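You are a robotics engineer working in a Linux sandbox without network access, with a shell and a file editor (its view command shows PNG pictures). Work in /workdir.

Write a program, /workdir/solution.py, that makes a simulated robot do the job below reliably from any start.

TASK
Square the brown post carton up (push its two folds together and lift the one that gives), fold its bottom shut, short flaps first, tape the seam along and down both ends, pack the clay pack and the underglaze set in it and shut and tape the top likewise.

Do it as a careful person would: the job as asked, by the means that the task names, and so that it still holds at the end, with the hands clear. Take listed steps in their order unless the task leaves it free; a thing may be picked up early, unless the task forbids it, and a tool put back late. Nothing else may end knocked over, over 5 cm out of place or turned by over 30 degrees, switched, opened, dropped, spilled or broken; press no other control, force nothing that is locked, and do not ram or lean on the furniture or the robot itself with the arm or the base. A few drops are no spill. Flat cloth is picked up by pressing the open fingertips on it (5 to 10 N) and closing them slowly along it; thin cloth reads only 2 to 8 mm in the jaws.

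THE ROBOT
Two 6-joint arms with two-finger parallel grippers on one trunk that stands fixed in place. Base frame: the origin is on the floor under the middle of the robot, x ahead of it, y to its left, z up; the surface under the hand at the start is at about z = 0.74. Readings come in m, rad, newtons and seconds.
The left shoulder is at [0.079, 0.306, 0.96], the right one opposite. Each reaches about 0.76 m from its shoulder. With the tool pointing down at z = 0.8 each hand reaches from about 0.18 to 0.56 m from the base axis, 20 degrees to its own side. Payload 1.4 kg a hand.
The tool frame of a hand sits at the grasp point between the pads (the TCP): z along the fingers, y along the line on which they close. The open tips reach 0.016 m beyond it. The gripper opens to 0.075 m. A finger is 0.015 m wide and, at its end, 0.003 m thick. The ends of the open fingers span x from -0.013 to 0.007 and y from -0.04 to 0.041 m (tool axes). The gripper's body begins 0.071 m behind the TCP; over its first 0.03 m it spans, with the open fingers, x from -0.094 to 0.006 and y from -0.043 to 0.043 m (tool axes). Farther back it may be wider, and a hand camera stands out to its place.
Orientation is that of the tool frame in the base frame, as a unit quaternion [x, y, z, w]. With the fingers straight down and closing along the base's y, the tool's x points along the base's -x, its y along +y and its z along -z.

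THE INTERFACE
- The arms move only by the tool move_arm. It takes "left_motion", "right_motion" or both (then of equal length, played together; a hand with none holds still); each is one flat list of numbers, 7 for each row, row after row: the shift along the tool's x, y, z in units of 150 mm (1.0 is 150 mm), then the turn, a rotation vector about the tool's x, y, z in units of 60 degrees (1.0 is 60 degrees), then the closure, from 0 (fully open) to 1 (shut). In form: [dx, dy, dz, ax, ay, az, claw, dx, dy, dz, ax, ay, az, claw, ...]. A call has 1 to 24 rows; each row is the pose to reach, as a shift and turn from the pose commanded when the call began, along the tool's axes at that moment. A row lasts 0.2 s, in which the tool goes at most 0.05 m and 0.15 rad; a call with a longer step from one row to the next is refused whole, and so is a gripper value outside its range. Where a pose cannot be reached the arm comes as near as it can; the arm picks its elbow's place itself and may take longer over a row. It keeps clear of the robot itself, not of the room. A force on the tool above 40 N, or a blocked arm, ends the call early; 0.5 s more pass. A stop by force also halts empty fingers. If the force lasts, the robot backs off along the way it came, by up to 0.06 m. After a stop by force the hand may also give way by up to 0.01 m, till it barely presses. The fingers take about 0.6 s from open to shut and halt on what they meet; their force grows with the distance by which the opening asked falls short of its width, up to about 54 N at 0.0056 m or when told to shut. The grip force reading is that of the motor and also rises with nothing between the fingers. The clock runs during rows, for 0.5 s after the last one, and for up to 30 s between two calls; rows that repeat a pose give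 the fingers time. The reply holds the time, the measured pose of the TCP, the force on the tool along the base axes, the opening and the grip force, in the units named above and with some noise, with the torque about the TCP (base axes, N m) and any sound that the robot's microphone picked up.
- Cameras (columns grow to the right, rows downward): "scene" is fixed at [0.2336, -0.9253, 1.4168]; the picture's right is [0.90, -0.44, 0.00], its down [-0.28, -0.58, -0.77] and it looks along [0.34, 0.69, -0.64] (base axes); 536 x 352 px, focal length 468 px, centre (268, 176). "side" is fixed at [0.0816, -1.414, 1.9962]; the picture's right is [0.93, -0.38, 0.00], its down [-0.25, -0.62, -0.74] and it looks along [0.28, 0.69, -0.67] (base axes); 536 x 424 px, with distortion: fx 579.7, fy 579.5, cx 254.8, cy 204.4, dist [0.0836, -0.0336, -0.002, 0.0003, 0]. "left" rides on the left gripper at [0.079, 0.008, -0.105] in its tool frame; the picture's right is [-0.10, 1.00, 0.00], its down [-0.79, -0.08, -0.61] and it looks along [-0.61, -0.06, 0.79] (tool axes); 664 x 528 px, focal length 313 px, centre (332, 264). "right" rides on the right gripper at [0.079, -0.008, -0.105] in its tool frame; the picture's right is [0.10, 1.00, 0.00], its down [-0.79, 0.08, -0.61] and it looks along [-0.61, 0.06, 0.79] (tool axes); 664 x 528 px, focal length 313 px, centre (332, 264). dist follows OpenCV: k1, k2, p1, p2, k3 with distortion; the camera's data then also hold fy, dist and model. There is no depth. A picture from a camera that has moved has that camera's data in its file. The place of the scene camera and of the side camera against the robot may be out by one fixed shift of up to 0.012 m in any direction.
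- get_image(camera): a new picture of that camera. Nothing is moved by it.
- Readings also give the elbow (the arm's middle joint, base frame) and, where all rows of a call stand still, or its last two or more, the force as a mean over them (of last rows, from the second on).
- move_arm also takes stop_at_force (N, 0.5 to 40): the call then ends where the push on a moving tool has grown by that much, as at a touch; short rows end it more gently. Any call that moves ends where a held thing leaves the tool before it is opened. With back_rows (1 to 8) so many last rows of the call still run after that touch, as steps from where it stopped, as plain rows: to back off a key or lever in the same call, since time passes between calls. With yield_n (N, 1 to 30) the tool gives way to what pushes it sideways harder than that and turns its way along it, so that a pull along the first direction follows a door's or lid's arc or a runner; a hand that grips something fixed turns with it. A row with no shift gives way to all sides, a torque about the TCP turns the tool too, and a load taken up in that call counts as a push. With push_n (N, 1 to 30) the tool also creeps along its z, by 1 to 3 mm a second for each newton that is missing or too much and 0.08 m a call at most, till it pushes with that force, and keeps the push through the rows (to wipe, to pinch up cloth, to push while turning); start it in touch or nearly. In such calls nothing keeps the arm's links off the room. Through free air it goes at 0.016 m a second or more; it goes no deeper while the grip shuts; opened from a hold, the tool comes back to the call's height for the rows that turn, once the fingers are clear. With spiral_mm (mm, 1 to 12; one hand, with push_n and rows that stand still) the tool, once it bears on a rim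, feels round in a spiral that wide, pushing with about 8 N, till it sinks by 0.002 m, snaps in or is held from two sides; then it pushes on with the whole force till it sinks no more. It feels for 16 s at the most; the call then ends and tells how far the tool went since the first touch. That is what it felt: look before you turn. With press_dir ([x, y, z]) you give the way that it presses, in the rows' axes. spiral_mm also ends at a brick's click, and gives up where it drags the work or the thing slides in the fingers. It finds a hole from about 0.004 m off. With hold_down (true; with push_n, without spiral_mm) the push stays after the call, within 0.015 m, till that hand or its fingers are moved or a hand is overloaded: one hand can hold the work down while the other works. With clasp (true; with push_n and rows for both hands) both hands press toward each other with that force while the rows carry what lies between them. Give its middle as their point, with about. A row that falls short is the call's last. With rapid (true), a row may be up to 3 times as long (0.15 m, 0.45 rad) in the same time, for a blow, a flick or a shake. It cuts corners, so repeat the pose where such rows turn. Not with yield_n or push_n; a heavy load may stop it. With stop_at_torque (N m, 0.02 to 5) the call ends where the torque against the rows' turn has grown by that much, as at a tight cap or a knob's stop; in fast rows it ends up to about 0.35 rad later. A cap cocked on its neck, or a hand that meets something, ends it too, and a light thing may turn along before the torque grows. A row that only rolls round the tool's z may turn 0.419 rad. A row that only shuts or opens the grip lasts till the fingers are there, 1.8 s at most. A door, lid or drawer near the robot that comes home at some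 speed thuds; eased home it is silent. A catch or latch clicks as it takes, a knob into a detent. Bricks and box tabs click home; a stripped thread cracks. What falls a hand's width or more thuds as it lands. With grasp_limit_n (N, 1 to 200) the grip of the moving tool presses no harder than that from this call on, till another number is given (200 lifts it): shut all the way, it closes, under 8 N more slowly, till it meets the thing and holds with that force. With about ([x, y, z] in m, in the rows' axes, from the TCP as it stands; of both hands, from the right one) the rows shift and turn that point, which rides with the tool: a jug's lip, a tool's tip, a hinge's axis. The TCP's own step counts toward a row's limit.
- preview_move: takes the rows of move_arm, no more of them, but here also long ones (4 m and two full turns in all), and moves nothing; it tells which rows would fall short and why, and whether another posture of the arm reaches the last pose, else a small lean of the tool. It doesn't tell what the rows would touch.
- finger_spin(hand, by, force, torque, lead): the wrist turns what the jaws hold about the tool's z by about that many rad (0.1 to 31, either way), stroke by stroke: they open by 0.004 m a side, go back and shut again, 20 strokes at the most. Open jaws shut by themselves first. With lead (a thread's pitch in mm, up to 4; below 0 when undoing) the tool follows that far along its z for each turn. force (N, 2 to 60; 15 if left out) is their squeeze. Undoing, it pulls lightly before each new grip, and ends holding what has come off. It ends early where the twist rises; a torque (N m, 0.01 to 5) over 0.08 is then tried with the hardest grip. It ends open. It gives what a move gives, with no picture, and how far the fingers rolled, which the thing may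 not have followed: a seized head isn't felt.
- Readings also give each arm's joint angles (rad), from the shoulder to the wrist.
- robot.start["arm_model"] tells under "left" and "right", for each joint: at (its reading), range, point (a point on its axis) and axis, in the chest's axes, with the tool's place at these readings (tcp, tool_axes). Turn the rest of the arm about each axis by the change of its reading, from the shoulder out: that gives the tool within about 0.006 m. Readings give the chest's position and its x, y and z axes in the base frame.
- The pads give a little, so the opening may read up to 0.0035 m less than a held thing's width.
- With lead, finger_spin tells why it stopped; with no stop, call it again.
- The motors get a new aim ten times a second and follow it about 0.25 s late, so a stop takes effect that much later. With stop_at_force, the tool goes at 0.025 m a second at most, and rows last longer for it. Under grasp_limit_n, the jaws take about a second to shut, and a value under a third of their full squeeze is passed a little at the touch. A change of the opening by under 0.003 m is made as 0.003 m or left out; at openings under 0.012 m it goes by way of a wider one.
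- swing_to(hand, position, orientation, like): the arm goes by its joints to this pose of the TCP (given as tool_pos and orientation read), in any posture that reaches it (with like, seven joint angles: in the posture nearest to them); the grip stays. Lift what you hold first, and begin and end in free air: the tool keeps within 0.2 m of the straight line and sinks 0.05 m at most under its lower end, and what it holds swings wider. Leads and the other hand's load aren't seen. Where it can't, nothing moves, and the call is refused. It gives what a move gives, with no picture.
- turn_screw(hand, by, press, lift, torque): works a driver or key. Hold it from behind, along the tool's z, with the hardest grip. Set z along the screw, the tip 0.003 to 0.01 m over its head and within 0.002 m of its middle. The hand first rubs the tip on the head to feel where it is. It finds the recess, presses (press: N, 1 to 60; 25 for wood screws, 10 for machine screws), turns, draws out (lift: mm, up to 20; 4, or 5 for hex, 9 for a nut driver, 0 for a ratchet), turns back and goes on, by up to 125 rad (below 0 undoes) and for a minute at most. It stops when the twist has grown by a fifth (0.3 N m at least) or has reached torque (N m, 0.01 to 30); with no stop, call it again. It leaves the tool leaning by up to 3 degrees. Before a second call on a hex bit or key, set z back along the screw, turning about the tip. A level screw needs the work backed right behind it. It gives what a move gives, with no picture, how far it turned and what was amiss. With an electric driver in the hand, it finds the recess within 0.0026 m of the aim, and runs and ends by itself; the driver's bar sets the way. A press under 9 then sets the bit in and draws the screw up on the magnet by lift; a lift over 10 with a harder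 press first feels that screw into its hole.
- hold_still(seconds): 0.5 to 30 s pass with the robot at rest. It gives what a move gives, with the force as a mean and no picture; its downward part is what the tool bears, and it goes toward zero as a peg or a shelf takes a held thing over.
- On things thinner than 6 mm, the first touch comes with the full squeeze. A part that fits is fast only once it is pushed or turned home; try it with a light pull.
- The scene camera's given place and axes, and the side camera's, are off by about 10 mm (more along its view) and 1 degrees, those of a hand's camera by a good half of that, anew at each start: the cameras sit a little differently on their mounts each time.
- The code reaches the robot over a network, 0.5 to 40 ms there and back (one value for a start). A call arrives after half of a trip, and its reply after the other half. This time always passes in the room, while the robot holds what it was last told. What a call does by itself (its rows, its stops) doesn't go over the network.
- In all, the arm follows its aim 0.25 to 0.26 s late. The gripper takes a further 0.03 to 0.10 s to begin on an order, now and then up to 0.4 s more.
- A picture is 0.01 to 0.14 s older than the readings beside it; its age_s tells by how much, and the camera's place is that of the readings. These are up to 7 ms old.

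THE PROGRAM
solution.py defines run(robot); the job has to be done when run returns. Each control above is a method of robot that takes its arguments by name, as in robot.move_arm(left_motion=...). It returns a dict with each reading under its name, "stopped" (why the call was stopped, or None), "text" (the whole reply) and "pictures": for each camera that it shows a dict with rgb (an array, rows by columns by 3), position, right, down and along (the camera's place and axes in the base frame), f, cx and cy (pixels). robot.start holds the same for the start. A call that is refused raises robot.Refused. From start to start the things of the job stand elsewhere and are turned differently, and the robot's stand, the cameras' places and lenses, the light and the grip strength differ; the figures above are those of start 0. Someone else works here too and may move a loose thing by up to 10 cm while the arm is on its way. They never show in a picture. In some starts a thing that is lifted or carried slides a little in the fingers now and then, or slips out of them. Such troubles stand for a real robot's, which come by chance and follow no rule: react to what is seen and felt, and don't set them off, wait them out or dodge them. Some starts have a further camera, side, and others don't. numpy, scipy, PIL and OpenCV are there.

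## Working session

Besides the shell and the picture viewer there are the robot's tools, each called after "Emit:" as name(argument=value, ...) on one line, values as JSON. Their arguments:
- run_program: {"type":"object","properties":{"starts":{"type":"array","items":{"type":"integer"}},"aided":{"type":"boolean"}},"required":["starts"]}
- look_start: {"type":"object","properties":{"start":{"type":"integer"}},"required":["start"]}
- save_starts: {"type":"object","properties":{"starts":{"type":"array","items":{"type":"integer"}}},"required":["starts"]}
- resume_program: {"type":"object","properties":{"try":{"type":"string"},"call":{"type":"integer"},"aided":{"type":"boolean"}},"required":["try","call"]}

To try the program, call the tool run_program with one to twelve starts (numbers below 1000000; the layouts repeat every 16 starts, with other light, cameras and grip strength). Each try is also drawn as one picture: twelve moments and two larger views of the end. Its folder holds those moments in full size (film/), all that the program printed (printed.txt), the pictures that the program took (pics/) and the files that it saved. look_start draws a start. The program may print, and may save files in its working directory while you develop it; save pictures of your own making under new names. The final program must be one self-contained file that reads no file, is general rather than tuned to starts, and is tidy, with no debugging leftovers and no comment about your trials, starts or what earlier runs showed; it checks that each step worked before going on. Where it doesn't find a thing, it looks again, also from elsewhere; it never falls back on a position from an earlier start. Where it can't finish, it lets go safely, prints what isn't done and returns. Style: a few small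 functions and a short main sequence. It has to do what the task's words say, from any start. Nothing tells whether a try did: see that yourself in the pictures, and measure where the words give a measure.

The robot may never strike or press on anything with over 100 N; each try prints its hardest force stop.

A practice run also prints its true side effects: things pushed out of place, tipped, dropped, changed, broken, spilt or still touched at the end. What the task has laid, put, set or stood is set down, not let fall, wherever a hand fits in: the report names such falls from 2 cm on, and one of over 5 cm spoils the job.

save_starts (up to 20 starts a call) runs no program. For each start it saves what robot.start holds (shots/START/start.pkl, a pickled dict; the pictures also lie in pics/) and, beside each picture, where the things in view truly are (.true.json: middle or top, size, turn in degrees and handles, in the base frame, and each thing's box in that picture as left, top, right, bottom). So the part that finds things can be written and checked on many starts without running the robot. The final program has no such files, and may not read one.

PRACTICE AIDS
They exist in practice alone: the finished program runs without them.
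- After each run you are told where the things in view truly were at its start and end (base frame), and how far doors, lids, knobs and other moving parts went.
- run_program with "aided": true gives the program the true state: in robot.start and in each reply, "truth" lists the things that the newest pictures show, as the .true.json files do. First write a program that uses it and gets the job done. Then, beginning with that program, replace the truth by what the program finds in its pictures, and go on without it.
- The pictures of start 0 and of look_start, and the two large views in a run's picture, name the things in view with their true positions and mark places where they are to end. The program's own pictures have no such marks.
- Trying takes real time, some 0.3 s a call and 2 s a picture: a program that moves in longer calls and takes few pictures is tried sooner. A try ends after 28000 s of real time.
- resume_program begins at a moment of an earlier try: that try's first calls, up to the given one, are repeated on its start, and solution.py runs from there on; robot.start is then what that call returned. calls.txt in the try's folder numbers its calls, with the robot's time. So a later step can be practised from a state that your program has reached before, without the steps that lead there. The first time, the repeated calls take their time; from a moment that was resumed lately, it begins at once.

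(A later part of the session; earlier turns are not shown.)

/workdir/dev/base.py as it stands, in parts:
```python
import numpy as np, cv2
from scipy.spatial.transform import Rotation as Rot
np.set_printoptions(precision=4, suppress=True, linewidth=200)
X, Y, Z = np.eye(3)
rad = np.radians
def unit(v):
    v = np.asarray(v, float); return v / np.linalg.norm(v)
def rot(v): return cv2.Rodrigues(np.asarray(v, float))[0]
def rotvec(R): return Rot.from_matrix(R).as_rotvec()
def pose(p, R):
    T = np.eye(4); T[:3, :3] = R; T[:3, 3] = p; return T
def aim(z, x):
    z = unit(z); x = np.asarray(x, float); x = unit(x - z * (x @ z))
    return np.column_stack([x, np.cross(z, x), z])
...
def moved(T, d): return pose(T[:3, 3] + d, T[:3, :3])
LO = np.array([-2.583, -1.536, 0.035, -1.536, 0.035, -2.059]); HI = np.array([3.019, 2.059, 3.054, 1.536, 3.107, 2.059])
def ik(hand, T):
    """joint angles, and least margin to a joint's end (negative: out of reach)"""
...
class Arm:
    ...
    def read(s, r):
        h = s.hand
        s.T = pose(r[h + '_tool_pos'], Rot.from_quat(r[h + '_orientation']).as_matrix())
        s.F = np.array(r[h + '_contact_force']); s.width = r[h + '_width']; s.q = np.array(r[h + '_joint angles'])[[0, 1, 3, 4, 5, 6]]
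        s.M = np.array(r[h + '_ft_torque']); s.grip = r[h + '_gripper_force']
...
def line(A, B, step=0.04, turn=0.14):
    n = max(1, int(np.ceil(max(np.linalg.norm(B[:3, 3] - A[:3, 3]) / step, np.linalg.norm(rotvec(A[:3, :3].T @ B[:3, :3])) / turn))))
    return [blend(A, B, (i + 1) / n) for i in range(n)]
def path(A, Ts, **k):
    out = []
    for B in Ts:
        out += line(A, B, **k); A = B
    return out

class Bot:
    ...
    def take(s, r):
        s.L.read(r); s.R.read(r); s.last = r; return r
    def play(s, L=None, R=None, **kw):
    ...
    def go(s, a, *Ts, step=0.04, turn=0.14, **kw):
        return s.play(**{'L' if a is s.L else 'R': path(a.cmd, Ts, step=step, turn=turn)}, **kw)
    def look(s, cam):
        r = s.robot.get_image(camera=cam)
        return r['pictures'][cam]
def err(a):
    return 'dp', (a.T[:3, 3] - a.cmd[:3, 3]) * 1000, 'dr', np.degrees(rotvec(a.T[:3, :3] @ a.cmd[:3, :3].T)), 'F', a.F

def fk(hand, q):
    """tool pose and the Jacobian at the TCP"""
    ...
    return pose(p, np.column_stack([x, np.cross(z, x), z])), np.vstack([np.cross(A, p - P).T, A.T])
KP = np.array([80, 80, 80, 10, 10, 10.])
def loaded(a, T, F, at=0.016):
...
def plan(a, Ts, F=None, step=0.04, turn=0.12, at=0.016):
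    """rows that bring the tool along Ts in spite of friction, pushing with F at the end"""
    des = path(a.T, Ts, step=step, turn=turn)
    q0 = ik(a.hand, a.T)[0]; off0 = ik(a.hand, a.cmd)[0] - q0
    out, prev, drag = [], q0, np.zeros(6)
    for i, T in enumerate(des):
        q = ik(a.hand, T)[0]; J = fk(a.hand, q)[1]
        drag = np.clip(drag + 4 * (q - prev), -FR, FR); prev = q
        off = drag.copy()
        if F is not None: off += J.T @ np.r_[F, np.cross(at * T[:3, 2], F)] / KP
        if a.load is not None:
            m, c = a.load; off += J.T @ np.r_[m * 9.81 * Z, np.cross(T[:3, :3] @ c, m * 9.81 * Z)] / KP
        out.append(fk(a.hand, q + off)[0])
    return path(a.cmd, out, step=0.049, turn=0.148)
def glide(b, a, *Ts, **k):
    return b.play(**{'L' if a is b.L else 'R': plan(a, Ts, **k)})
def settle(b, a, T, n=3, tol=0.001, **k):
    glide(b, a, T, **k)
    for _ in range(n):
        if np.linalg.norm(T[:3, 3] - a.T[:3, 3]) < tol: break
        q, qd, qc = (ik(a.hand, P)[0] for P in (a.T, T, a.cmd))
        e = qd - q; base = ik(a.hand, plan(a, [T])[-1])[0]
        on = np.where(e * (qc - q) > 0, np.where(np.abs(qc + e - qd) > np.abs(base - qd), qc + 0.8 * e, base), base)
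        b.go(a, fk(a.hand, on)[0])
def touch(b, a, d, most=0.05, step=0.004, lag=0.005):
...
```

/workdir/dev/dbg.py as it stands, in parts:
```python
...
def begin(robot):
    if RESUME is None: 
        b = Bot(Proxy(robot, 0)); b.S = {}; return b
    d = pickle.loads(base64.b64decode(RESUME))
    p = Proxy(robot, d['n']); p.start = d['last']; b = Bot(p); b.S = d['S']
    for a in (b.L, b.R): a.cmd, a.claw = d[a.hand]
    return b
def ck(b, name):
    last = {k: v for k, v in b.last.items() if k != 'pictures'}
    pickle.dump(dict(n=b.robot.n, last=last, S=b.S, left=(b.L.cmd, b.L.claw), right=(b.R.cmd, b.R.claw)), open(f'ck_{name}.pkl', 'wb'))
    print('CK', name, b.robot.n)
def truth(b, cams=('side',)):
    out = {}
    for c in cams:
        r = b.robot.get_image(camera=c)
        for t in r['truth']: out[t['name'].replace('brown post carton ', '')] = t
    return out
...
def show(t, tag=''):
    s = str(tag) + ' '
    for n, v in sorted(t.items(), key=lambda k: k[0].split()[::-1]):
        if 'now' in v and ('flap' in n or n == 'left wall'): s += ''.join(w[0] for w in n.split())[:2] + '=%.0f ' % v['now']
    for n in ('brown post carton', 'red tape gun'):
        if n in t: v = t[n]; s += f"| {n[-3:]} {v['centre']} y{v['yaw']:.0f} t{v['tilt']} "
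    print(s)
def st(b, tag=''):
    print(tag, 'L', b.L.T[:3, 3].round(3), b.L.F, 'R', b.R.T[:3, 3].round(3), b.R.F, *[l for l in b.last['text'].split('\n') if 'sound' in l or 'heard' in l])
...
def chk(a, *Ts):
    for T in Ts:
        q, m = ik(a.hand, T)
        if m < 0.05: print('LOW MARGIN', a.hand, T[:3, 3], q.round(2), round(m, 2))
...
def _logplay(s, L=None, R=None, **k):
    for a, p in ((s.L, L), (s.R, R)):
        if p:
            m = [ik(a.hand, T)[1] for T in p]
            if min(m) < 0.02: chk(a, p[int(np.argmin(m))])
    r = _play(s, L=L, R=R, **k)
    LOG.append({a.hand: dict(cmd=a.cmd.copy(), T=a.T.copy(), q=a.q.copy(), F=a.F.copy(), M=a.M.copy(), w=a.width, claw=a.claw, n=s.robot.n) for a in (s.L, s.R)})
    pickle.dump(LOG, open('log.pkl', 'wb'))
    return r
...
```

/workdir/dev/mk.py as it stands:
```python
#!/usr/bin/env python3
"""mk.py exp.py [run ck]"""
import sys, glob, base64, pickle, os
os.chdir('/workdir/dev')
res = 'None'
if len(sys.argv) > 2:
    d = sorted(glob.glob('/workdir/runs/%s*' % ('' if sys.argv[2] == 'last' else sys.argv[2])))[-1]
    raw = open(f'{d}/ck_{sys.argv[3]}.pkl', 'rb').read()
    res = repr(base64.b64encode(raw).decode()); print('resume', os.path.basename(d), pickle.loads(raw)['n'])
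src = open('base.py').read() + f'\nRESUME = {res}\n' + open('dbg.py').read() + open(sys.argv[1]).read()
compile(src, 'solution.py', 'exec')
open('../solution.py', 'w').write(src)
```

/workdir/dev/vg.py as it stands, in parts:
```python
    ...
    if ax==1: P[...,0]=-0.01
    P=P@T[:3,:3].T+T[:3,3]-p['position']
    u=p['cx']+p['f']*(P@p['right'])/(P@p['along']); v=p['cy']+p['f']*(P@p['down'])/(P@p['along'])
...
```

View /workdir/v/a.png

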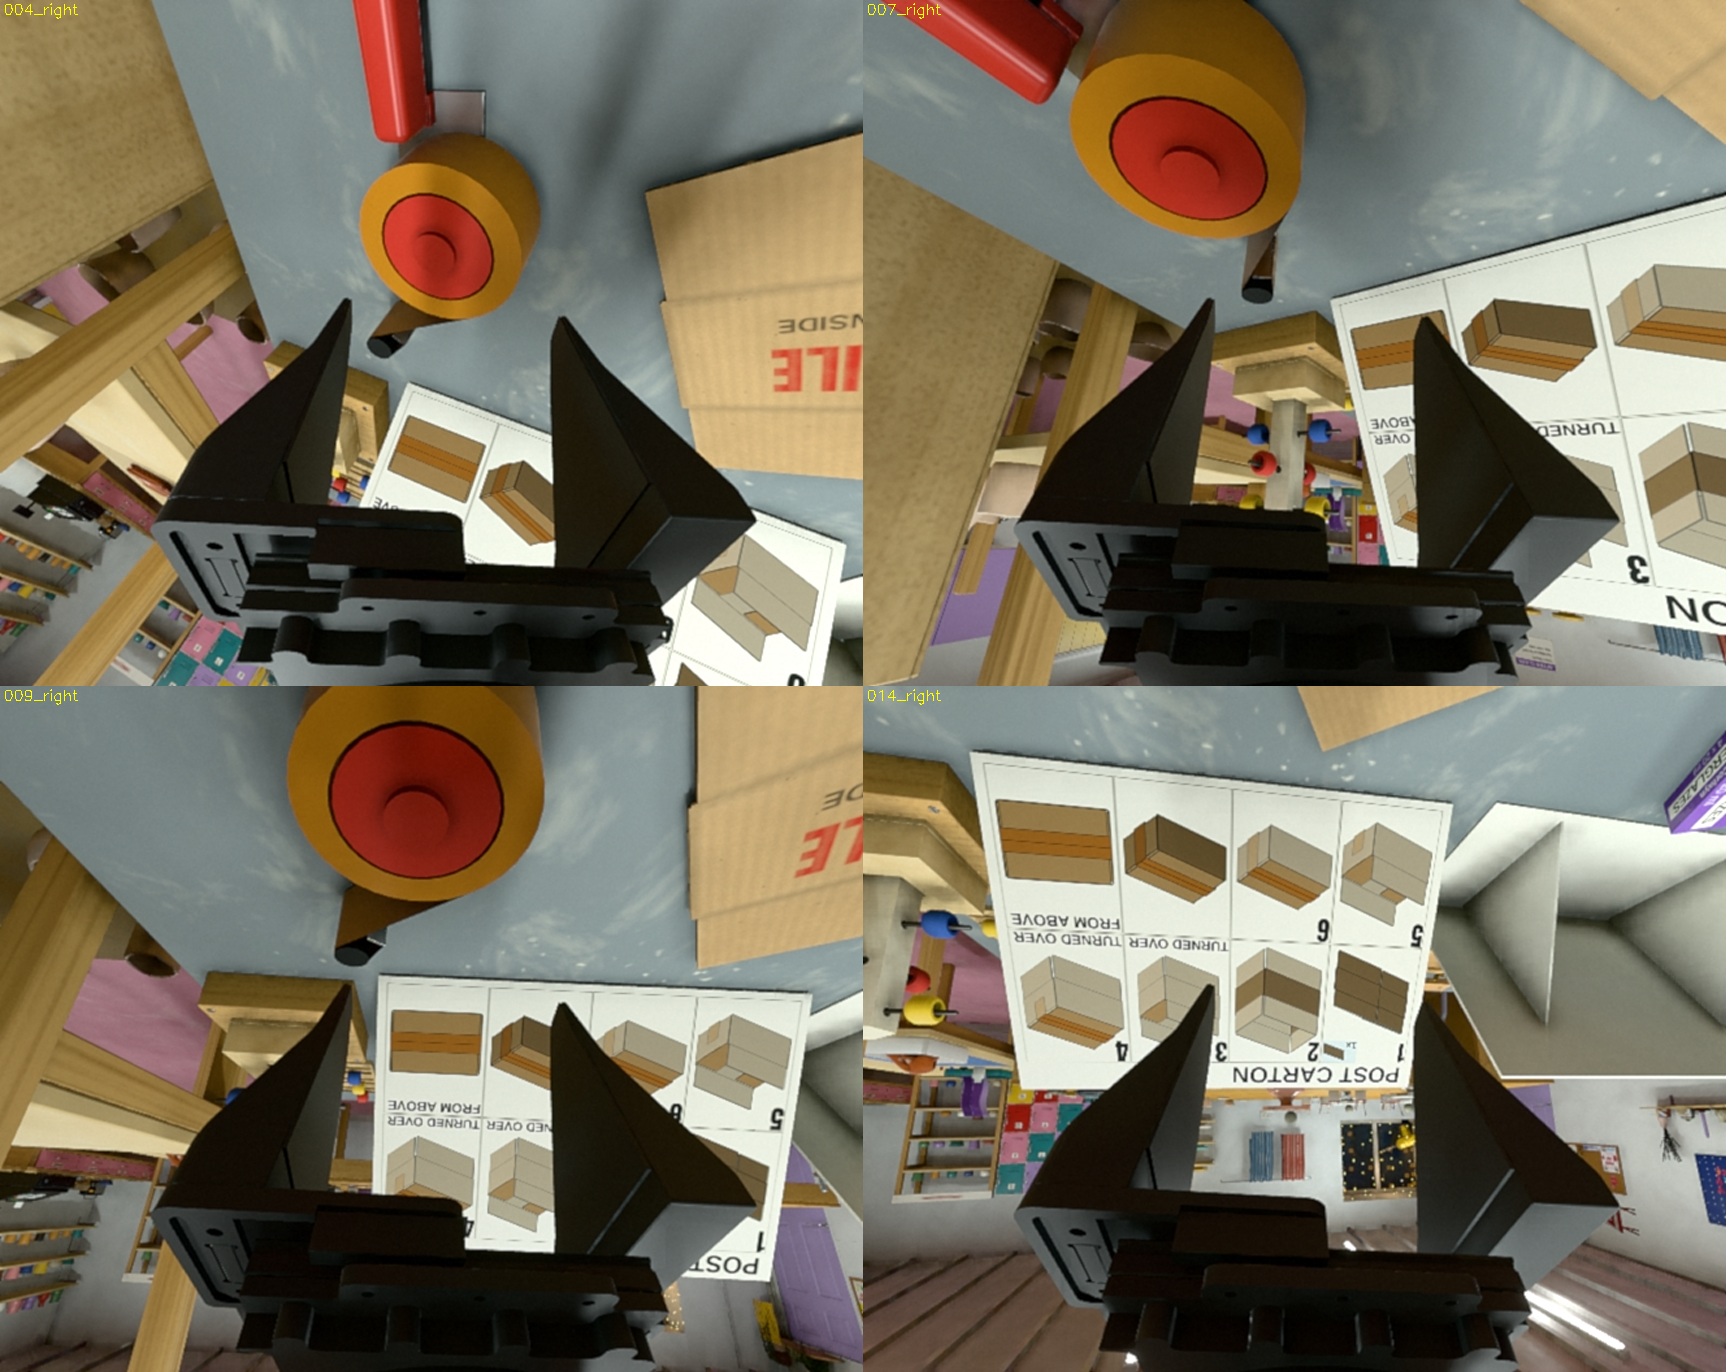

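```bash
cd /workdir/dev; cat >> dbg.py <<'E'
def camera_pose(hand, eye, at, x_hint=None):
    """tool pose that puts the hand camera at eye with `at` in the free part of its picture; best roll by IK"""
    eye = np.array(eye, float); al = unit(np.array(at) - eye); best = None
    R0 = aim(al, -Z if abs(al[2]) < 0.95 else -X)
    a = rad(37.6 - 20)
    for r in np.arange(-180, 180, 10):
        Rt = R0 @ rot(Z * rad(r)) @ aim([-np.sin(a), 0, np.cos(a)], [1, 0, 0]).T
        T = pose(eye - Rt @ [0.079, 0, -0.105], Rt); m = min(ik(hand, T)[1], 0.4) - abs(r) * 0.001
        if best is None or m > best[0]: best = m, T
    return best[1]
E
cat > g1.py <<'E'
def run(robot):
    b = begin(robot); R, L = b.R, b.L
    yaw = rad(27); gx = np.array([np.cos(yaw), np.sin(yaw), 0]); gy = np.cross(Z, gx)
    h = np.array([0.436, -0.57, 0.769]) + 0.02 * gx
    R.claw = 0.0
    G = pose(h, aim(-Z, -gx))
    glide(b, R, moved(R.T, 0.08 * Z), moved(G, 0.15 * Z)); b.look('right')
    settle(b, R, moved(G, 0.05 * Z)); b.look('right')
    settle(b, R, G); b.look('right')
    R.claw = 1.0; b.play(R=[R.cmd] * 5); print('width', R.width, R.grip); st(b)
    T0 = R.T.copy()
    ck(b, 'g')
    glide(b, R, moved(G, 0.1 * Z)); st(b, 'lifted'); print(*err(R), R.M); b.look('right'); show(truth(b, ['scene']))
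    b.take(b.robot.hold_still(seconds=1)); st(b); print(R.M, R.width)
    P = pose([0.33, -0.30, 1.0], aim(-Z, -unit([1, 1, 0])))
    glide(b, R, moved(G, 0.2 * Z), P); st(b); print(*err(R), R.M); t = truth(b, ['scene']); show(t); print(t['red tape gun'])
    tipp = R.T[:3, 3] - 0.2 * R.T[:3, 0]
    for e in ([-0.12, 0.2, 0.1], [-0.03, 0.2, 0.0], [-0.05, 0.12, 0.2], [-0.16, 0.12, 0.0]):
        T = camera_pose('left', tipp + e, tipp); chk(L, T)
        glide(b, L, T); b.look('left')
    ck(b, 'h')
E
python3 mk.py g1.py 013 d
```

```text
resume 013_start4 84
```

Emit:
resume_program(try="013_start4", call=84, aided=true)

```text
start 4: the program ran to its end; ended at 188 s after 28 calls; force stops 0; side effects: none; picture: runs/014_start4/film.png
truly, at the start (base frame, m): brown post carton middle [0.503, -0.067, 0.742], turned -91.0 degrees; clay pack middle [0.441, 0.291, 0.757], turned -136.0 degrees; brown post carton inside top [0.459, -0.066, 0.818], turned -91.0 degrees; underglaze set middle [0.432, 0.163, 0.758], turned 16.0 degrees; red tape gun middle [0.511, -0.511, 0.769], turned 27.0 degrees; brown post carton left bottom flap middle [0.419, -0.03, 0.748], turned to 0.0 degrees (shut 90.0, open 0.0); brown post carton front bottom flap middle [0.415, -0.065, 0.742], turned to 0.0 degrees (shut 90.0, open 0.0); brown post carton left wall middle [0.504, -0.032, 0.748], turned to 2.0 degrees (shut 90.0, open 0.0); brown post carton right bottom flap middle [0.414, -0.25, 0.744], turned to -0.0 degrees (shut 90.0, open 0.0); brown post carton back bottom flap middle [0.411, -0.215, 0.751], turned to 0.0 degrees (shut 90.0, open 0.0); brown post carton right wall middle [0.499, -0.252, 0.744], turned to 2.0 degrees (shut 90.0, open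 0.0); brown post carton left top flap middle [0.589, -0.034, 0.748], turned to 0.0 degrees (shut 90.0, open 0.0); brown post carton back wall middle [0.5, -0.217, 0.751], turned to 178.0 degrees (shut 90.0, open 0.0); brown post carton front top flap middle [0.592, -0.069, 0.742], turned to 0.0 degrees (shut 90.0, open 0.0); cloths class drawer middle [0.434, -0.892, 1.005], slid to 0.0 (shut 0.0, open 0.176); kidneys class drawer middle [0.434, -0.892, 0.897], slid to 0.0 (shut 0.0, open 0.176)
truly, at the end (base frame, m): brown post carton middle [0.521, -0.009, 0.742], turned -89.0 degrees; clay pack middle [0.441, 0.291, 0.757], turned -136.0 degrees; underglaze set middle [0.432, 0.164, 0.758], turned 16.0 degrees; red tape gun middle [0.502, -0.567, 0.769], turned -5.0 degrees; brown post carton right bottom flap middle [0.438, -0.119, 0.819], turned to -0.0 degrees (shut 90.0, open 0.0); brown post carton right wall middle [0.523, -0.117, 0.819], turned to 92.5 degrees (shut 90.0, open 0.0); brown post carton right top flap middle [0.608, -0.116, 0.819], turned to -0.0 degrees (shut 90.0, open 0.0); brown post carton front bottom flap middle [0.432, -0.011, 0.742], turned to 0.1 degrees (shut 90.0, open 0.0); brown post carton back bottom flap middle [0.432, -0.004, 0.895], turned to 0.0 degrees (shut 90.0, open 0.0); brown post carton back wall middle [0.52, -0.002, 0.895], turned to 87.5 degrees (shut 90.0, open 0.0); kidneys class drawer middle [0.434, -0.892, 0.897], slid to 0.0 (shut 0.0, open 0.176); brown post carton front top flap middle [0.609, -0.007, 0.742], turned to 0.1 degrees (shut 90.0, open 0.0); brown post carton back top flap middle [0.609, 0.0, 0.895], turned to 0.0 degrees (shut 90.0, open 0.0); spare calico square middle [0.482, -0.889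, 0.979], its own corners [[0.388, -0.988, 0.979], [0.566, -0.993, 0.979], [0.572, -0.796, 0.98], [0.395, -0.791, 0.979]], 100% lying open; fine brushes class drawer middle [0.434, -0.892, 0.789], slid to 0.0 (shut 0.0, open 0.176); cloths class drawer middle [0.434, -0.892, 1.005], slid to 0.0 (shut 0.0, open 0.176)
truly, parts that move: brown post carton left bottom flap turns from 90 (shut) to 0 (open) degrees: 0 at the start, 0 to 2.1 on the way, 1.3 at the end; brown post carton front bottom flap turns from 90 (shut) to 0 (open) degrees: 0 at the start, -0.1 to 0.1 on the way, 0.1 at the end; brown post carton left wall turns from 90 (shut) to 0 (open) degrees: 2 at the start, 2 to 135 on the way, 92.5 at the end; brown post carton right bottom flap turns from 90 (shut) to 0 (open) degrees: -0 at the start, -0 to -0 on the way, -0 at the end; brown post carton back bottom flap turns from 90 (shut) to 0 (open) degrees: 0 at the start, 0 to 0 on the way, 0 at the end; brown post carton right wall turns from 90 (shut) to 0 (open) degrees: 2 at the start, 2 to 135 on the way, 92.5 at the end; brown post carton left top flap turns from 90 (shut) to 0 (open) degrees: 0 at the start, 0 to 0 on the way, -0 at the end; brown post carton back wall turns from 90 (shut) to 0 (open) degrees: 178 at the start, 45 to 178 on the way, 87.5 at the end
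LOW MARGIN right [ 0.4522 -0.5631  0.9162] [-0.51  1.13  0.34  1.68  1.58 -0.98] -0.14
STOPPED stopped in row 2 (right hand): the arm was blocked (hand on something outside); the commanded pose is now the measured one
width 0.0 45.2
 L [ 0.292 -0.079  0.809] [0.4 0.2 0. ] R [ 0.476 -0.571  0.809] [ 1.   0.5 15.5]
CK g 97
lifted L [ 0.292 -0.079  0.809] [-0.5  0.7 -1.1] R [ 0.454 -0.554  0.868] [-0.4  1.1 -0.4]
dp [-0.227   8.5868 -7.2656] dr [1.3332 1.5912 0.5362] F [-0.4  1.1 -0.4] [-0.01 -0.01  0.04]
 bb=0 fb=0 lb=1 rb=-0 bt=0 ft=0 rt=-0 | ton [0.521, -0.009, 0.742] y-89 t0 | gun [0.502, -0.567, 0.769] y-5 t0 
 L [ 0.292 -0.079  0.809] [ 0.5  0.2 -1.1] R [ 0.454 -0.554  0.868] [-2.3  1.2 -0.5]
[-0.03  0.01  0.01] 0.0
LOW MARGIN right [ 0.4364 -0.5542  0.9658] [-0.51  1.07  0.25  1.81  1.58 -0.98] -0.27
 L [ 0.292 -0.079  0.809] [ 0.3  0.7 -0.9] R [ 0.452 -0.551  0.888] [ 4.1 -1.1  0.4]
dp [ 124.9969 -250.4389 -112.7726] dr [  1.9549   1.9486 -17.5136] F [ 4.1 -1.1  0.4] [0.03 0.01 0.03]
 bb=0 fb=0 lb=1 rb=-0 bt=0 ft=0 rt=-0 | ton [0.521, -0.009, 0.742] y-89 t0 | gun [0.502, -0.567, 0.769] y-5 t0 
{'name': 'red tape gun', 'centre': [0.502, -0.567, 0.769], 'size': [0.307, 0.125, 0.058], 'yaw': -5.0, 'tilt': 0, 'foot_top_z': [0.74, 0.798], 'handles': [[0.407, -0.576, 0.769]]}
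LOW MARGIN left [ 0.5371 -0.3593  0.9066] [ 1.01  1.66  0.24 -0.16  1.75 -2.47] -0.42
LOW MARGIN left [ 0.5162 -0.3225  0.9095] [ 1.01  1.66  0.25 -0.17  1.74 -2.47] -0.42
LOW MARGIN left [ 0.5752 -0.3874  0.8937] [ 0.94  1.65  0.24 -0.26  1.4  -1.41] -0.8
LOW MARGIN left [ 0.5095 -0.3186  0.9007] [ 1.03  1.56  0.45 -0.25  1.81 -2.35] -0.29
LOW MARGIN left [ 0.5783 -0.3748  0.9599] [ 0.9   1.38  0.24  0.66  1.47 -2.98] -1.15
LOW MARGIN left [ 0.511  -0.284   0.9475] [ 0.9   1.36  0.25  0.66  1.47 -2.99] -0.93
LOW MARGIN left [ 0.593  -0.3801  0.901 ] [ 0.84  1.6   0.24 -0.17  1.48  1.23] -0.93
LOW MARGIN left [ 0.5221 -0.31    0.8848] [ 0.96  1.48  0.44  0.13  1.75 -3.13] -1.07
CK h 112
```

```bash
cd /workdir/dev; cat > ws.py <<'E'
exec(open('base.py').read())
print('pitch range (deg below horizontal) for fingertip at radius r from arm base axis, height z; J6=0')
rs=np.arange(0.15,0.72,0.05)
print('     ',' '.join('%9.2f'%r for r in rs))
for z in np.arange(1.2,0.73,-0.04):
    row=[]
    for r in rs:
        ok=[]
        for p in range(-60,181,2):
            d=np.array([np.cos(rad(p)),0,-np.sin(rad(p))]); R=aim(d,np.cross(Y,d))
            if ik('right',pose(np.array([0.06+r,-0.3,z])-0.016*d,R))[1]>0.05: ok.append(p)
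        row.append('%4d..%3d'%(min(ok),max(ok)) if ok else '        -')
    print('%.2f '%z,' '.join(row))
E
python3 ws.py; cd ..; python3 dev/mon.py 014 right 3 0.8
```

```text
pitch range (deg below horizontal) for fingertip at radius r from arm base axis, height z; J6=0
           0.15      0.20      0.25      0.30      0.35      0.40      0.45      0.50      0.55      0.60      0.65      0.70
1.20    24.. 36  -20.. 42  -42.. 46  -42.. 46  -40.. 46  -36.. 44  -36.. 40  -36.. 32  -38.. 26  -42.. 18  -48.. 10  -58..  0
1.16    24.. 42  -10.. 50  -32.. 54  -34.. 54  -34.. 54  -32.. 52  -30.. 48  -32.. 40  -32.. 34  -36.. 26  -42.. 16  -58..  6
1.12    24.. 52   -2.. 58  -22.. 62  -24.. 62  -28.. 62  -26.. 60  -26.. 54  -26.. 48  -28.. 40  -32.. 32  -36.. 22  -46.. 12
1.08    24.. 60    6.. 68   -8.. 70  -14.. 72  -22.. 70  -20.. 66  -20.. 62  -20.. 54  -24.. 46  -26.. 36  -32.. 28  -40.. 18
1.04    24.. 72   12.. 78   -2.. 80   -6.. 80  -12.. 78  -14.. 74  -14.. 68  -16.. 60  -18.. 52  -22.. 42  -26.. 32  -36.. 22
1.00    28.. 88   18.. 90    4.. 90    4.. 88   -2.. 84   -8.. 80  -10.. 74  -10.. 66  -14.. 56  -18.. 46  -22.. 38  -32.. 26
0.96    34..104   24..104   14..100   12.. 96    4.. 92   -2.. 86   -4.. 80   -6.. 70  -10.. 60  -14.. 52  -18.. 40  -28.. 30
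0.92    38..122   28..116   24..110   20..104   10.. 98    4.. 92    2.. 84   -2.. 76   -6.. 64  -10.. 54  -16.. 44  -24.. 32
0.88    42..136   34..126   32..118   26..112   16..104   10.. 98    6.. 90    4.. 78   -2.. 68   -6.. 58  -12.. 48  -22.. 36
0.84    48..146   46..136   40..126   32..118   18..110   14..102   12.. 92    8.. 82    2.. 70   -2.. 60  -10.. 50  -20.. 38
0.80    62..154   54..142   46..132   36..122   24..114   20..104   16.. 96   10.. 84    6.. 74    0.. 62   -8.. 50  -20.. 38
0.76    70..156   60..146   50..136   36..126   28..116   24..108   20.. 96   14.. 86    8.. 74    2.. 64   -6.. 52  -26.. 38
/workdir/runs/014_start4 4 (844, 1593, 3)
```

View /workdir/v/a.png

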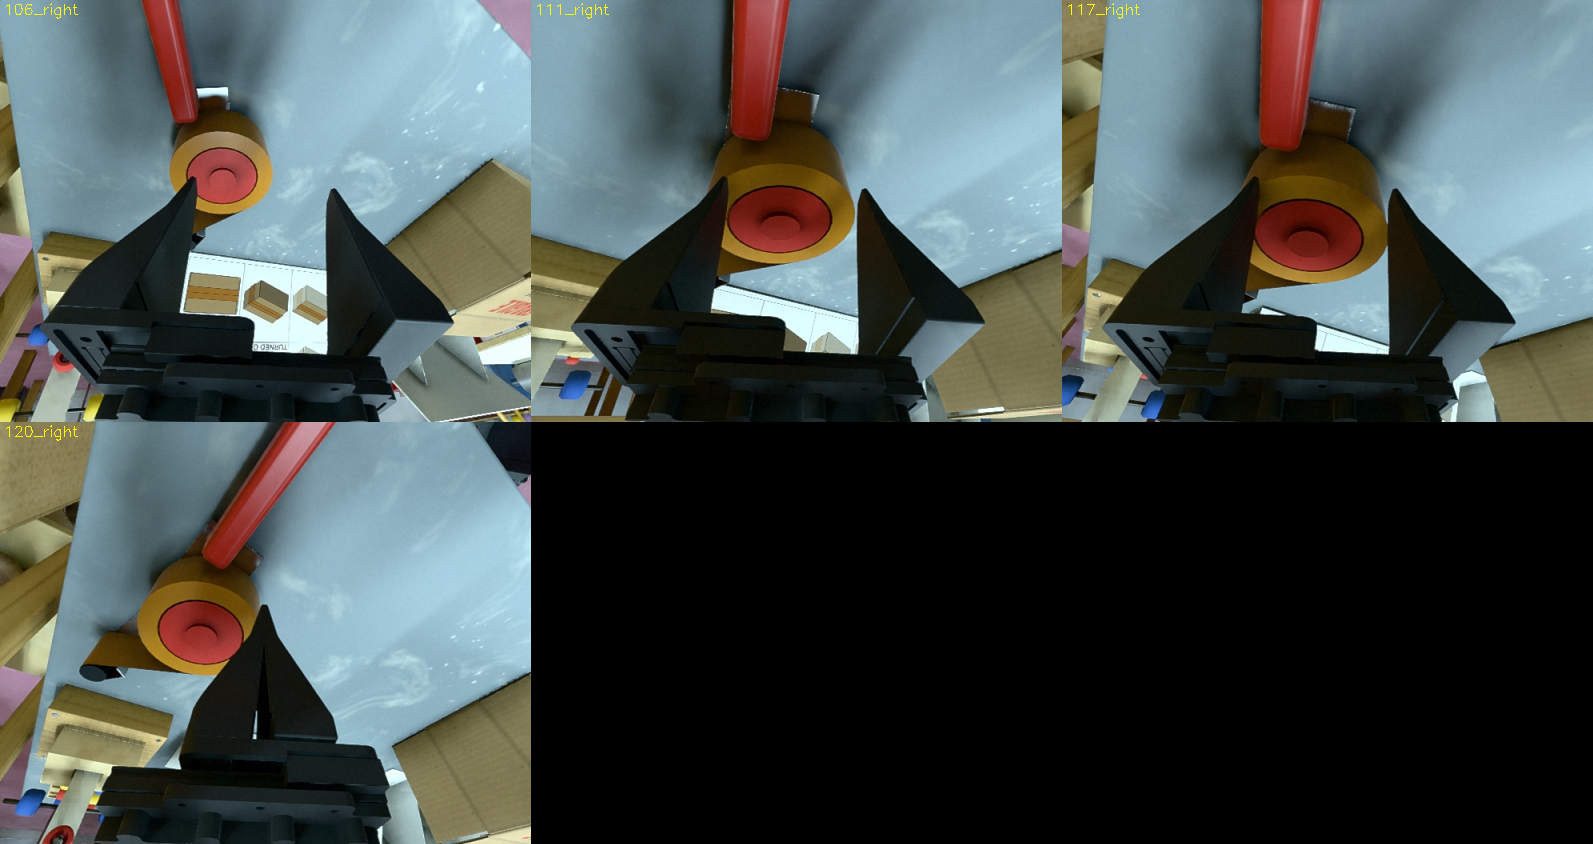

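```bash
cd /workdir/dev; python3 - <<'E'
s=open('base.py').read()
s=s.replace("from scipy.spatial.transform import Rotation as Rot\n","from scipy.spatial.transform import Rotation as Rot\nfrom scipy.optimize import least_squares\n")
s=s.replace("""    out, prev, drag = [], q0, np.zeros(6)
    for i, T in enumerate(des):
        q = ik(a.hand, T)[0]; J""","""    out, prev, drag = [], q0, np.zeros(6)
    for i, T in enumerate(des):
        T = reach(a.hand, T); q = ik(a.hand, T)[0]; J""")
s=s.replace("out.append(fk(a.hand, q + off)[0])","out.append(fk(a.hand, np.clip(q + off, QLO - 0.04, QHI + 0.04))[0])")
s=s.replace("KP = np.array","""QLO = LO + [0.06, 0.06, 0.45, 0.06, 0.06, 0.06]; QHI = HI - 0.06
def reach(hand, T):
    \"\"\"T, or the same place with the tool leaning as little as the joints allow\"\"\"
    q = ik(hand, T)[0]
    if (q > QLO).all() and (q < QHI).all(): return T
    def miss(q):
        P = fk(hand, q)[0]
        return np.r_[P[:3, 3] - T[:3, 3], 0.02 * rotvec(P[:3, :3] @ T[:3, :3].T)]
    return fk(hand, least_squares(miss, np.clip(q, QLO + 1e-3, QHI - 1e-3), bounds=(QLO, QHI)).x)[0]
def arc(a, T, A=None):
    \"\"\"poses on the way to T by the joints\"\"\"
    q0, q1 = ik(a.hand, a.T if A is None else A)[0], ik(a.hand, reach(a.hand, T))[0]
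    n = int(np.abs(q1 - q0).max() / 0.08) + 1
    return [fk(a.hand, q0 + (q1 - q0) * (i + 1) / n)[0] for i in range(n)]
KP = np.array""")
s=s.replace("def settle(b, a, T, n=3, tol=0.001, **k):\n","def settle(b, a, T, n=3, tol=0.001, **k):\n    T = reach(a.hand, T)\n")
s=s.replace("b.go(a, fk(a.hand, on)[0])","b.go(a, fk(a.hand, np.clip(on, QLO - 0.04, QHI + 0.04))[0])")
open('base.py','w').write(s)
s=open('dbg.py').read()
s=s.replace("if min(m) < 0.02","if min(m) < 0.005")
open('dbg.py','w').write(s)
E
cat > g1.py <<'E'
def run(robot):
    b = begin(robot); R, L = b.R, b.L
    yaw = rad(27); gx = np.array([np.cos(yaw), np.sin(yaw), 0]); gy = np.cross(Z, gx)
    h = np.array([0.436, -0.57, 0.769]) + 0.005 * gx
    R.claw = 0.0
    G = pose(h, aim(-Z, -gx))
    glide(b, R, moved(R.T, 0.08 * Z), moved(G, 0.15 * Z))
    settle(b, R, moved(G, 0.05 * Z)); b.look('right')
    settle(b, R, G); b.look('right')
    R.claw = 1.0; b.play(R=[R.cmd] * 5); print('width', R.width, R.grip); st(b)
    T0 = R.T.copy()
    ck(b, 'g')
    glide(b, R, moved(G, 0.08 * Z)); st(b, 'lifted'); print(*err(R), R.M); b.look('right'); show(truth(b, ['scene']))
    b.take(b.robot.hold_still(seconds=1)); st(b); print(R.M, R.width)
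    P = pose([0.27, -0.30, 0.98], aim(-Z, -unit([1, 0.8, 0])))
    glide(b, R, *arc(R, P)); st(b); print(*err(R), R.M); t = truth(b, ['scene']); show(t); print(t['red tape gun'])
    tipp = R.T[:3, 3] - 0.22 * R.T[:3, 0]
    for e in ([-0.12, 0.2, 0.1], [-0.03, 0.2, 0.0], [-0.05, 0.12, 0.2], [-0.1, 0.16, 0.0]):
        T = camera_pose('left', tipp + e, tipp); chk(L, T)
        glide(b, L, *arc(L, T)); b.look('left')
    ck(b, 'h')
E
python3 mk.py g1.py 013 d
```

```text
resume 013_start4 84
```

Emit:
resume_program(try="013_start4", call=84, aided=true)

```text
start 4: the program ran to its end; ended at 188 s after 23 calls; force stops 0; side effects: post gun is still touched; picture: runs/015_start4/film.png
truly, at the start (base frame, m): brown post carton middle [0.503, -0.067, 0.742], turned -91.0 degrees; clay pack middle [0.441, 0.291, 0.757], turned -136.0 degrees; brown post carton inside top [0.459, -0.066, 0.818], turned -91.0 degrees; underglaze set middle [0.432, 0.163, 0.758], turned 16.0 degrees; red tape gun middle [0.511, -0.511, 0.769], turned 27.0 degrees; brown post carton left bottom flap middle [0.419, -0.03, 0.748], turned to 0.0 degrees (shut 90.0, open 0.0); brown post carton front bottom flap middle [0.415, -0.065, 0.742], turned to 0.0 degrees (shut 90.0, open 0.0); brown post carton left wall middle [0.504, -0.032, 0.748], turned to 2.0 degrees (shut 90.0, open 0.0); brown post carton right bottom flap middle [0.414, -0.25, 0.744], turned to -0.0 degrees (shut 90.0, open 0.0); brown post carton back bottom flap middle [0.411, -0.215, 0.751], turned to 0.0 degrees (shut 90.0, open 0.0); brown post carton right wall middle [0.499, -0.252, 0.744], turned to 2.0 degrees (shut 90.0, open 0.0); brown post carton left top flap middle [0.589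, -0.034, 0.748], turned to 0.0 degrees (shut 90.0, open 0.0); brown post carton back wall middle [0.5, -0.217, 0.751], turned to 178.0 degrees (shut 90.0, open 0.0); brown post carton front top flap middle [0.592, -0.069, 0.742], turned to 0.0 degrees (shut 90.0, open 0.0); cloths class drawer middle [0.434, -0.892, 1.005], slid to 0.0 (shut 0.0, open 0.176); kidneys class drawer middle [0.434, -0.892, 0.897], slid to 0.0 (shut 0.0, open 0.176)
truly, at the end (base frame, m): brown post carton middle [0.521, -0.009, 0.742], turned -89.0 degrees; clay pack middle [0.441, 0.291, 0.757], turned -136.0 degrees; underglaze set middle [0.432, 0.164, 0.758], turned 16.0 degrees; red tape gun middle [0.319, -0.237, 0.97], turned 39.0 degrees; brown post carton back bottom flap middle [0.432, -0.004, 0.895], turned to 0.0 degrees (shut 90.0, open 0.0); brown post carton right bottom flap middle [0.438, -0.119, 0.819], turned to -0.0 degrees (shut 90.0, open 0.0); brown post carton back wall middle [0.52, -0.002, 0.895], turned to 87.5 degrees (shut 90.0, open 0.0); brown post carton right wall middle [0.523, -0.117, 0.819], turned to 92.5 degrees (shut 90.0, open 0.0); brown post carton back top flap middle [0.609, 0.0, 0.895], turned to 0.0 degrees (shut 90.0, open 0.0); brown post carton right top flap middle [0.608, -0.116, 0.819], turned to -0.0 degrees (shut 90.0, open 0.0); brown post carton front bottom flap middle [0.432, -0.011, 0.742], turned to 0.1 degrees (shut 90.0, open 0.0); brown post carton left bottom flap middle [0.433, 0.104, 0.819], turned to 1.3 degrees (shut 90.0, open 0.0); brown post carton left wall middle [0.518, 0.106, 0.819], turned to 92.5 degrees (shut 90.0, open 0.0); brown post carton front top flap middle [0.609, -0.007, 0.742], turned to 0.1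 degrees (shut 90.0, open 0.0); brown post carton left top flap middle [0.603, 0.108, 0.819], turned to -0.0 degrees (shut 90.0, open 0.0)
truly, parts that move: brown post carton left bottom flap turns from 90 (shut) to 0 (open) degrees: 0 at the start, 0 to 1.3 on the way, 1.3 at the end; brown post carton front bottom flap turns from 90 (shut) to 0 (open) degrees: 0 at the start, 0 to 0.1 on the way, 0.1 at the end; brown post carton left wall turns from 90 (shut) to 0 (open) degrees: 2 at the start, 2 to 92.5 on the way, 92.5 at the end; brown post carton right bottom flap turns from 90 (shut) to 0 (open) degrees: -0 at the start, -0 to -0 on the way, -0 at the end; brown post carton back bottom flap turns from 90 (shut) to 0 (open) degrees: 0 at the start, 0 to 0 on the way, 0 at the end; brown post carton right wall turns from 90 (shut) to 0 (open) degrees: 2 at the start, 2 to 92.5 on the way, 92.5 at the end; brown post carton left top flap turns from 90 (shut) to 0 (open) degrees: 0 at the start, 0 to 0 on the way, -0 at the end; brown post carton back wall turns from 90 (shut) to 0 (open) degrees: 178 at the start, 87.5 to 178 on the way, 87.5 at the end
width 0.0219 57.3
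 L [ 0.292 -0.079  0.81 ] [ 0.5 -1.3 -1.3] R [ 0.442 -0.567  0.769] [-1.2  0.8  1.4]
CK g 93
lifted L [ 0.292 -0.079  0.81 ] [ 0.5 -1.6 -1.2] R [ 0.432 -0.569  0.834] [ 1.1  0.3 -5.3]
dp [ -9.0903   2.291  -21.585 ] dr [ 0.7582  3.4879 -0.2228] F [ 1.1  0.3 -5.3] [-0.29  0.28 -0.01]
 bb=0 fb=0 lb=1 rb=-0 bt=0 ft=0 rt=-0 lw=92 | ton [0.521, -0.009, 0.742] y-89 t0 | gun [0.501, -0.51, 0.827] y28 t5 
 L [ 0.292 -0.079  0.81 ] [ 1.1 -1.7 -0.4] R [ 0.432 -0.569  0.834] [ 1.4 -0.4 -4.6]
[-0.28  0.33 -0.03] 0.0218
 L [ 0.292 -0.079  0.81 ] [ 0.3 -1.3 -0.5] R [ 0.263 -0.304  0.974] [ 1.7 -0.1 -2.8]
dp [-3.6789 -5.6398 -5.8959] dr [-1.683   2.4314  0.0888] F [ 1.7 -0.1 -2.8] [-0.37  0.28  0.  ]
 bb=0 fb=0 lb=1 rb=-0 bt=0 ft=0 lt=-0 rt=-0 lw=92 | ton [0.521, -0.009, 0.742] y-89 t0 | gun [0.317, -0.236, 0.969] y40 t5 
{'name': 'red tape gun', 'centre': [0.317, -0.236, 0.969], 'size': [0.307, 0.125, 0.058], 'yaw': 40.0, 'tilt': 5, 'foot_top_z': [0.924, 1.013], 'handles': [[0.257, -0.309, 0.977]]}
CK h 107
```

```bash
cd /workdir; python3 dev/mon.py 015 left,right@-2: 3 0.9
```

```text
/workdir/runs/015_start4 6 (950, 1794, 3)
```

View /workdir/v/a.png

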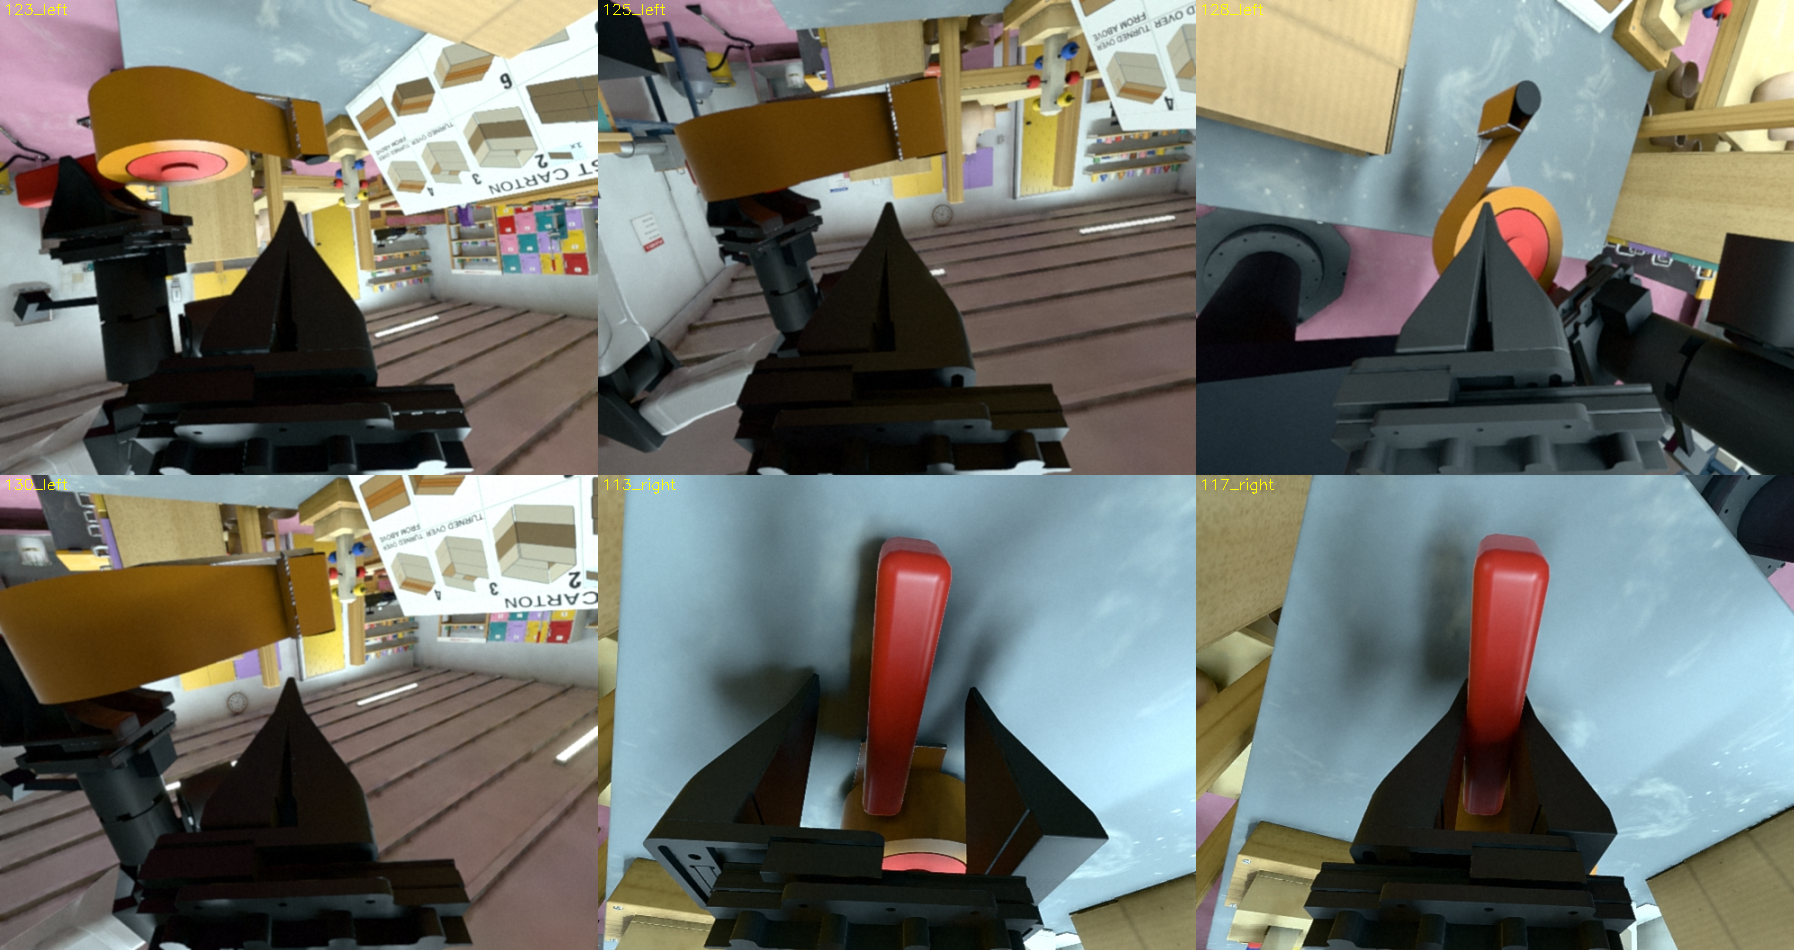

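```bash
cd /workdir; cat > dev/rect.py <<'E'
import json,cv2,numpy as np
def load(f):
    d=json.load(open(f[:-4]+'.json')); d['rgb']=cv2.imread(f); return d
def proj(c,P):
    P=np.asarray(P,float)-c['position']; z=P@np.array(c['along'])
    return np.stack([c['cx']+c['f']*(P@np.array(c['right']))/z, c['cy']+c['f']*(P@np.array(c['down']))/z],-1)
def rect(c,o,ex,ey,xr,yr,s=0.0004):
    xs=np.arange(xr[0],xr[1],s); ys=np.arange(yr[1],yr[0],-s)
    P=np.array(o)+xs[None,:,None]*ex+ys[:,None,None]*ey
    m=proj(c,P).astype(np.float32); im=cv2.remap(c['rgb'],m[...,0],m[...,1],cv2.INTER_CUBIC)
    for x in np.arange(np.ceil(xr[0]/0.02)*0.02,xr[1],0.02):
        i=int((x-xr[0])/s); cv2.line(im,(i,0),(i,im.shape[0]),(0,255,0) if abs(x)<1e-6 else (200,200,200),1); cv2.putText(im,'%d'%round(x*1000),(i+1,10),0,0.35,(0,255,255),1)
    for y in np.arange(np.ceil(yr[0]/0.02)*0.02,yr[1],0.02):
        i=int((yr[1]-y)/s); cv2.line(im,(0,i),(im.shape[1],i),(0,255,0) if abs(y)<1e-6 else (200,200,200),1); cv2.putText(im,'%d'%round(y*1000),(0,i-1),0,0.35,(0,255,255),1)
    return im
E
python3 - <<'E'
exec(open('/workdir/dev/rect.py').read())
ims=[]
for f,o,yaw in (('runs/015_start4/pics/109_right.png',(0.511,-0.511),27),('runs/014_start4/pics/120_right.png',(0.502,-0.567),-5),('runs/002_start0/pics/004_right.png',(0.53,-0.615),9),('runs/002_start0/pics/009_right.png',(0.53,-0.615),9)):
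    import os
    if not os.path.exists(f): print(os.listdir(os.path.dirname(f))); continue
    c=load(f); y=np.radians(yaw); ex=np.array([np.cos(y),np.sin(y),0]); ey=np.cross([0,0,1],ex)
    ims.append(rect(c,[*o,0.794],ex,ey,(-0.18,0.19),(-0.09,0.09)))
while len(ims)<4: ims.append(ims[0]*0)
cv2.imwrite('v/a.png',np.vstack([np.hstack(ims[:2]),np.hstack(ims[2:])]))
im=cv2.imread('runs/015_start4/pics/128_left.png')[60:300,240:440]
cv2.imwrite('v/b.png',cv2.resize(im,None,fx=4,fy=4,interpolation=cv2.INTER_CUBIC))
E
```

```text
['123_left.png', '130_left.json', '125_left.json', '117_right.json', '121_scene.png', '128_left.json', '111_right.png', '130_left.png', '111_right.json', '113_right.png', '123_left.json', '105_scene.json', '118_scene.json', '105_scene.png', '118_scene.png', '128_left.png', '121_scene.json', '117_right.png', '113_right.json', '125_left.png']
```

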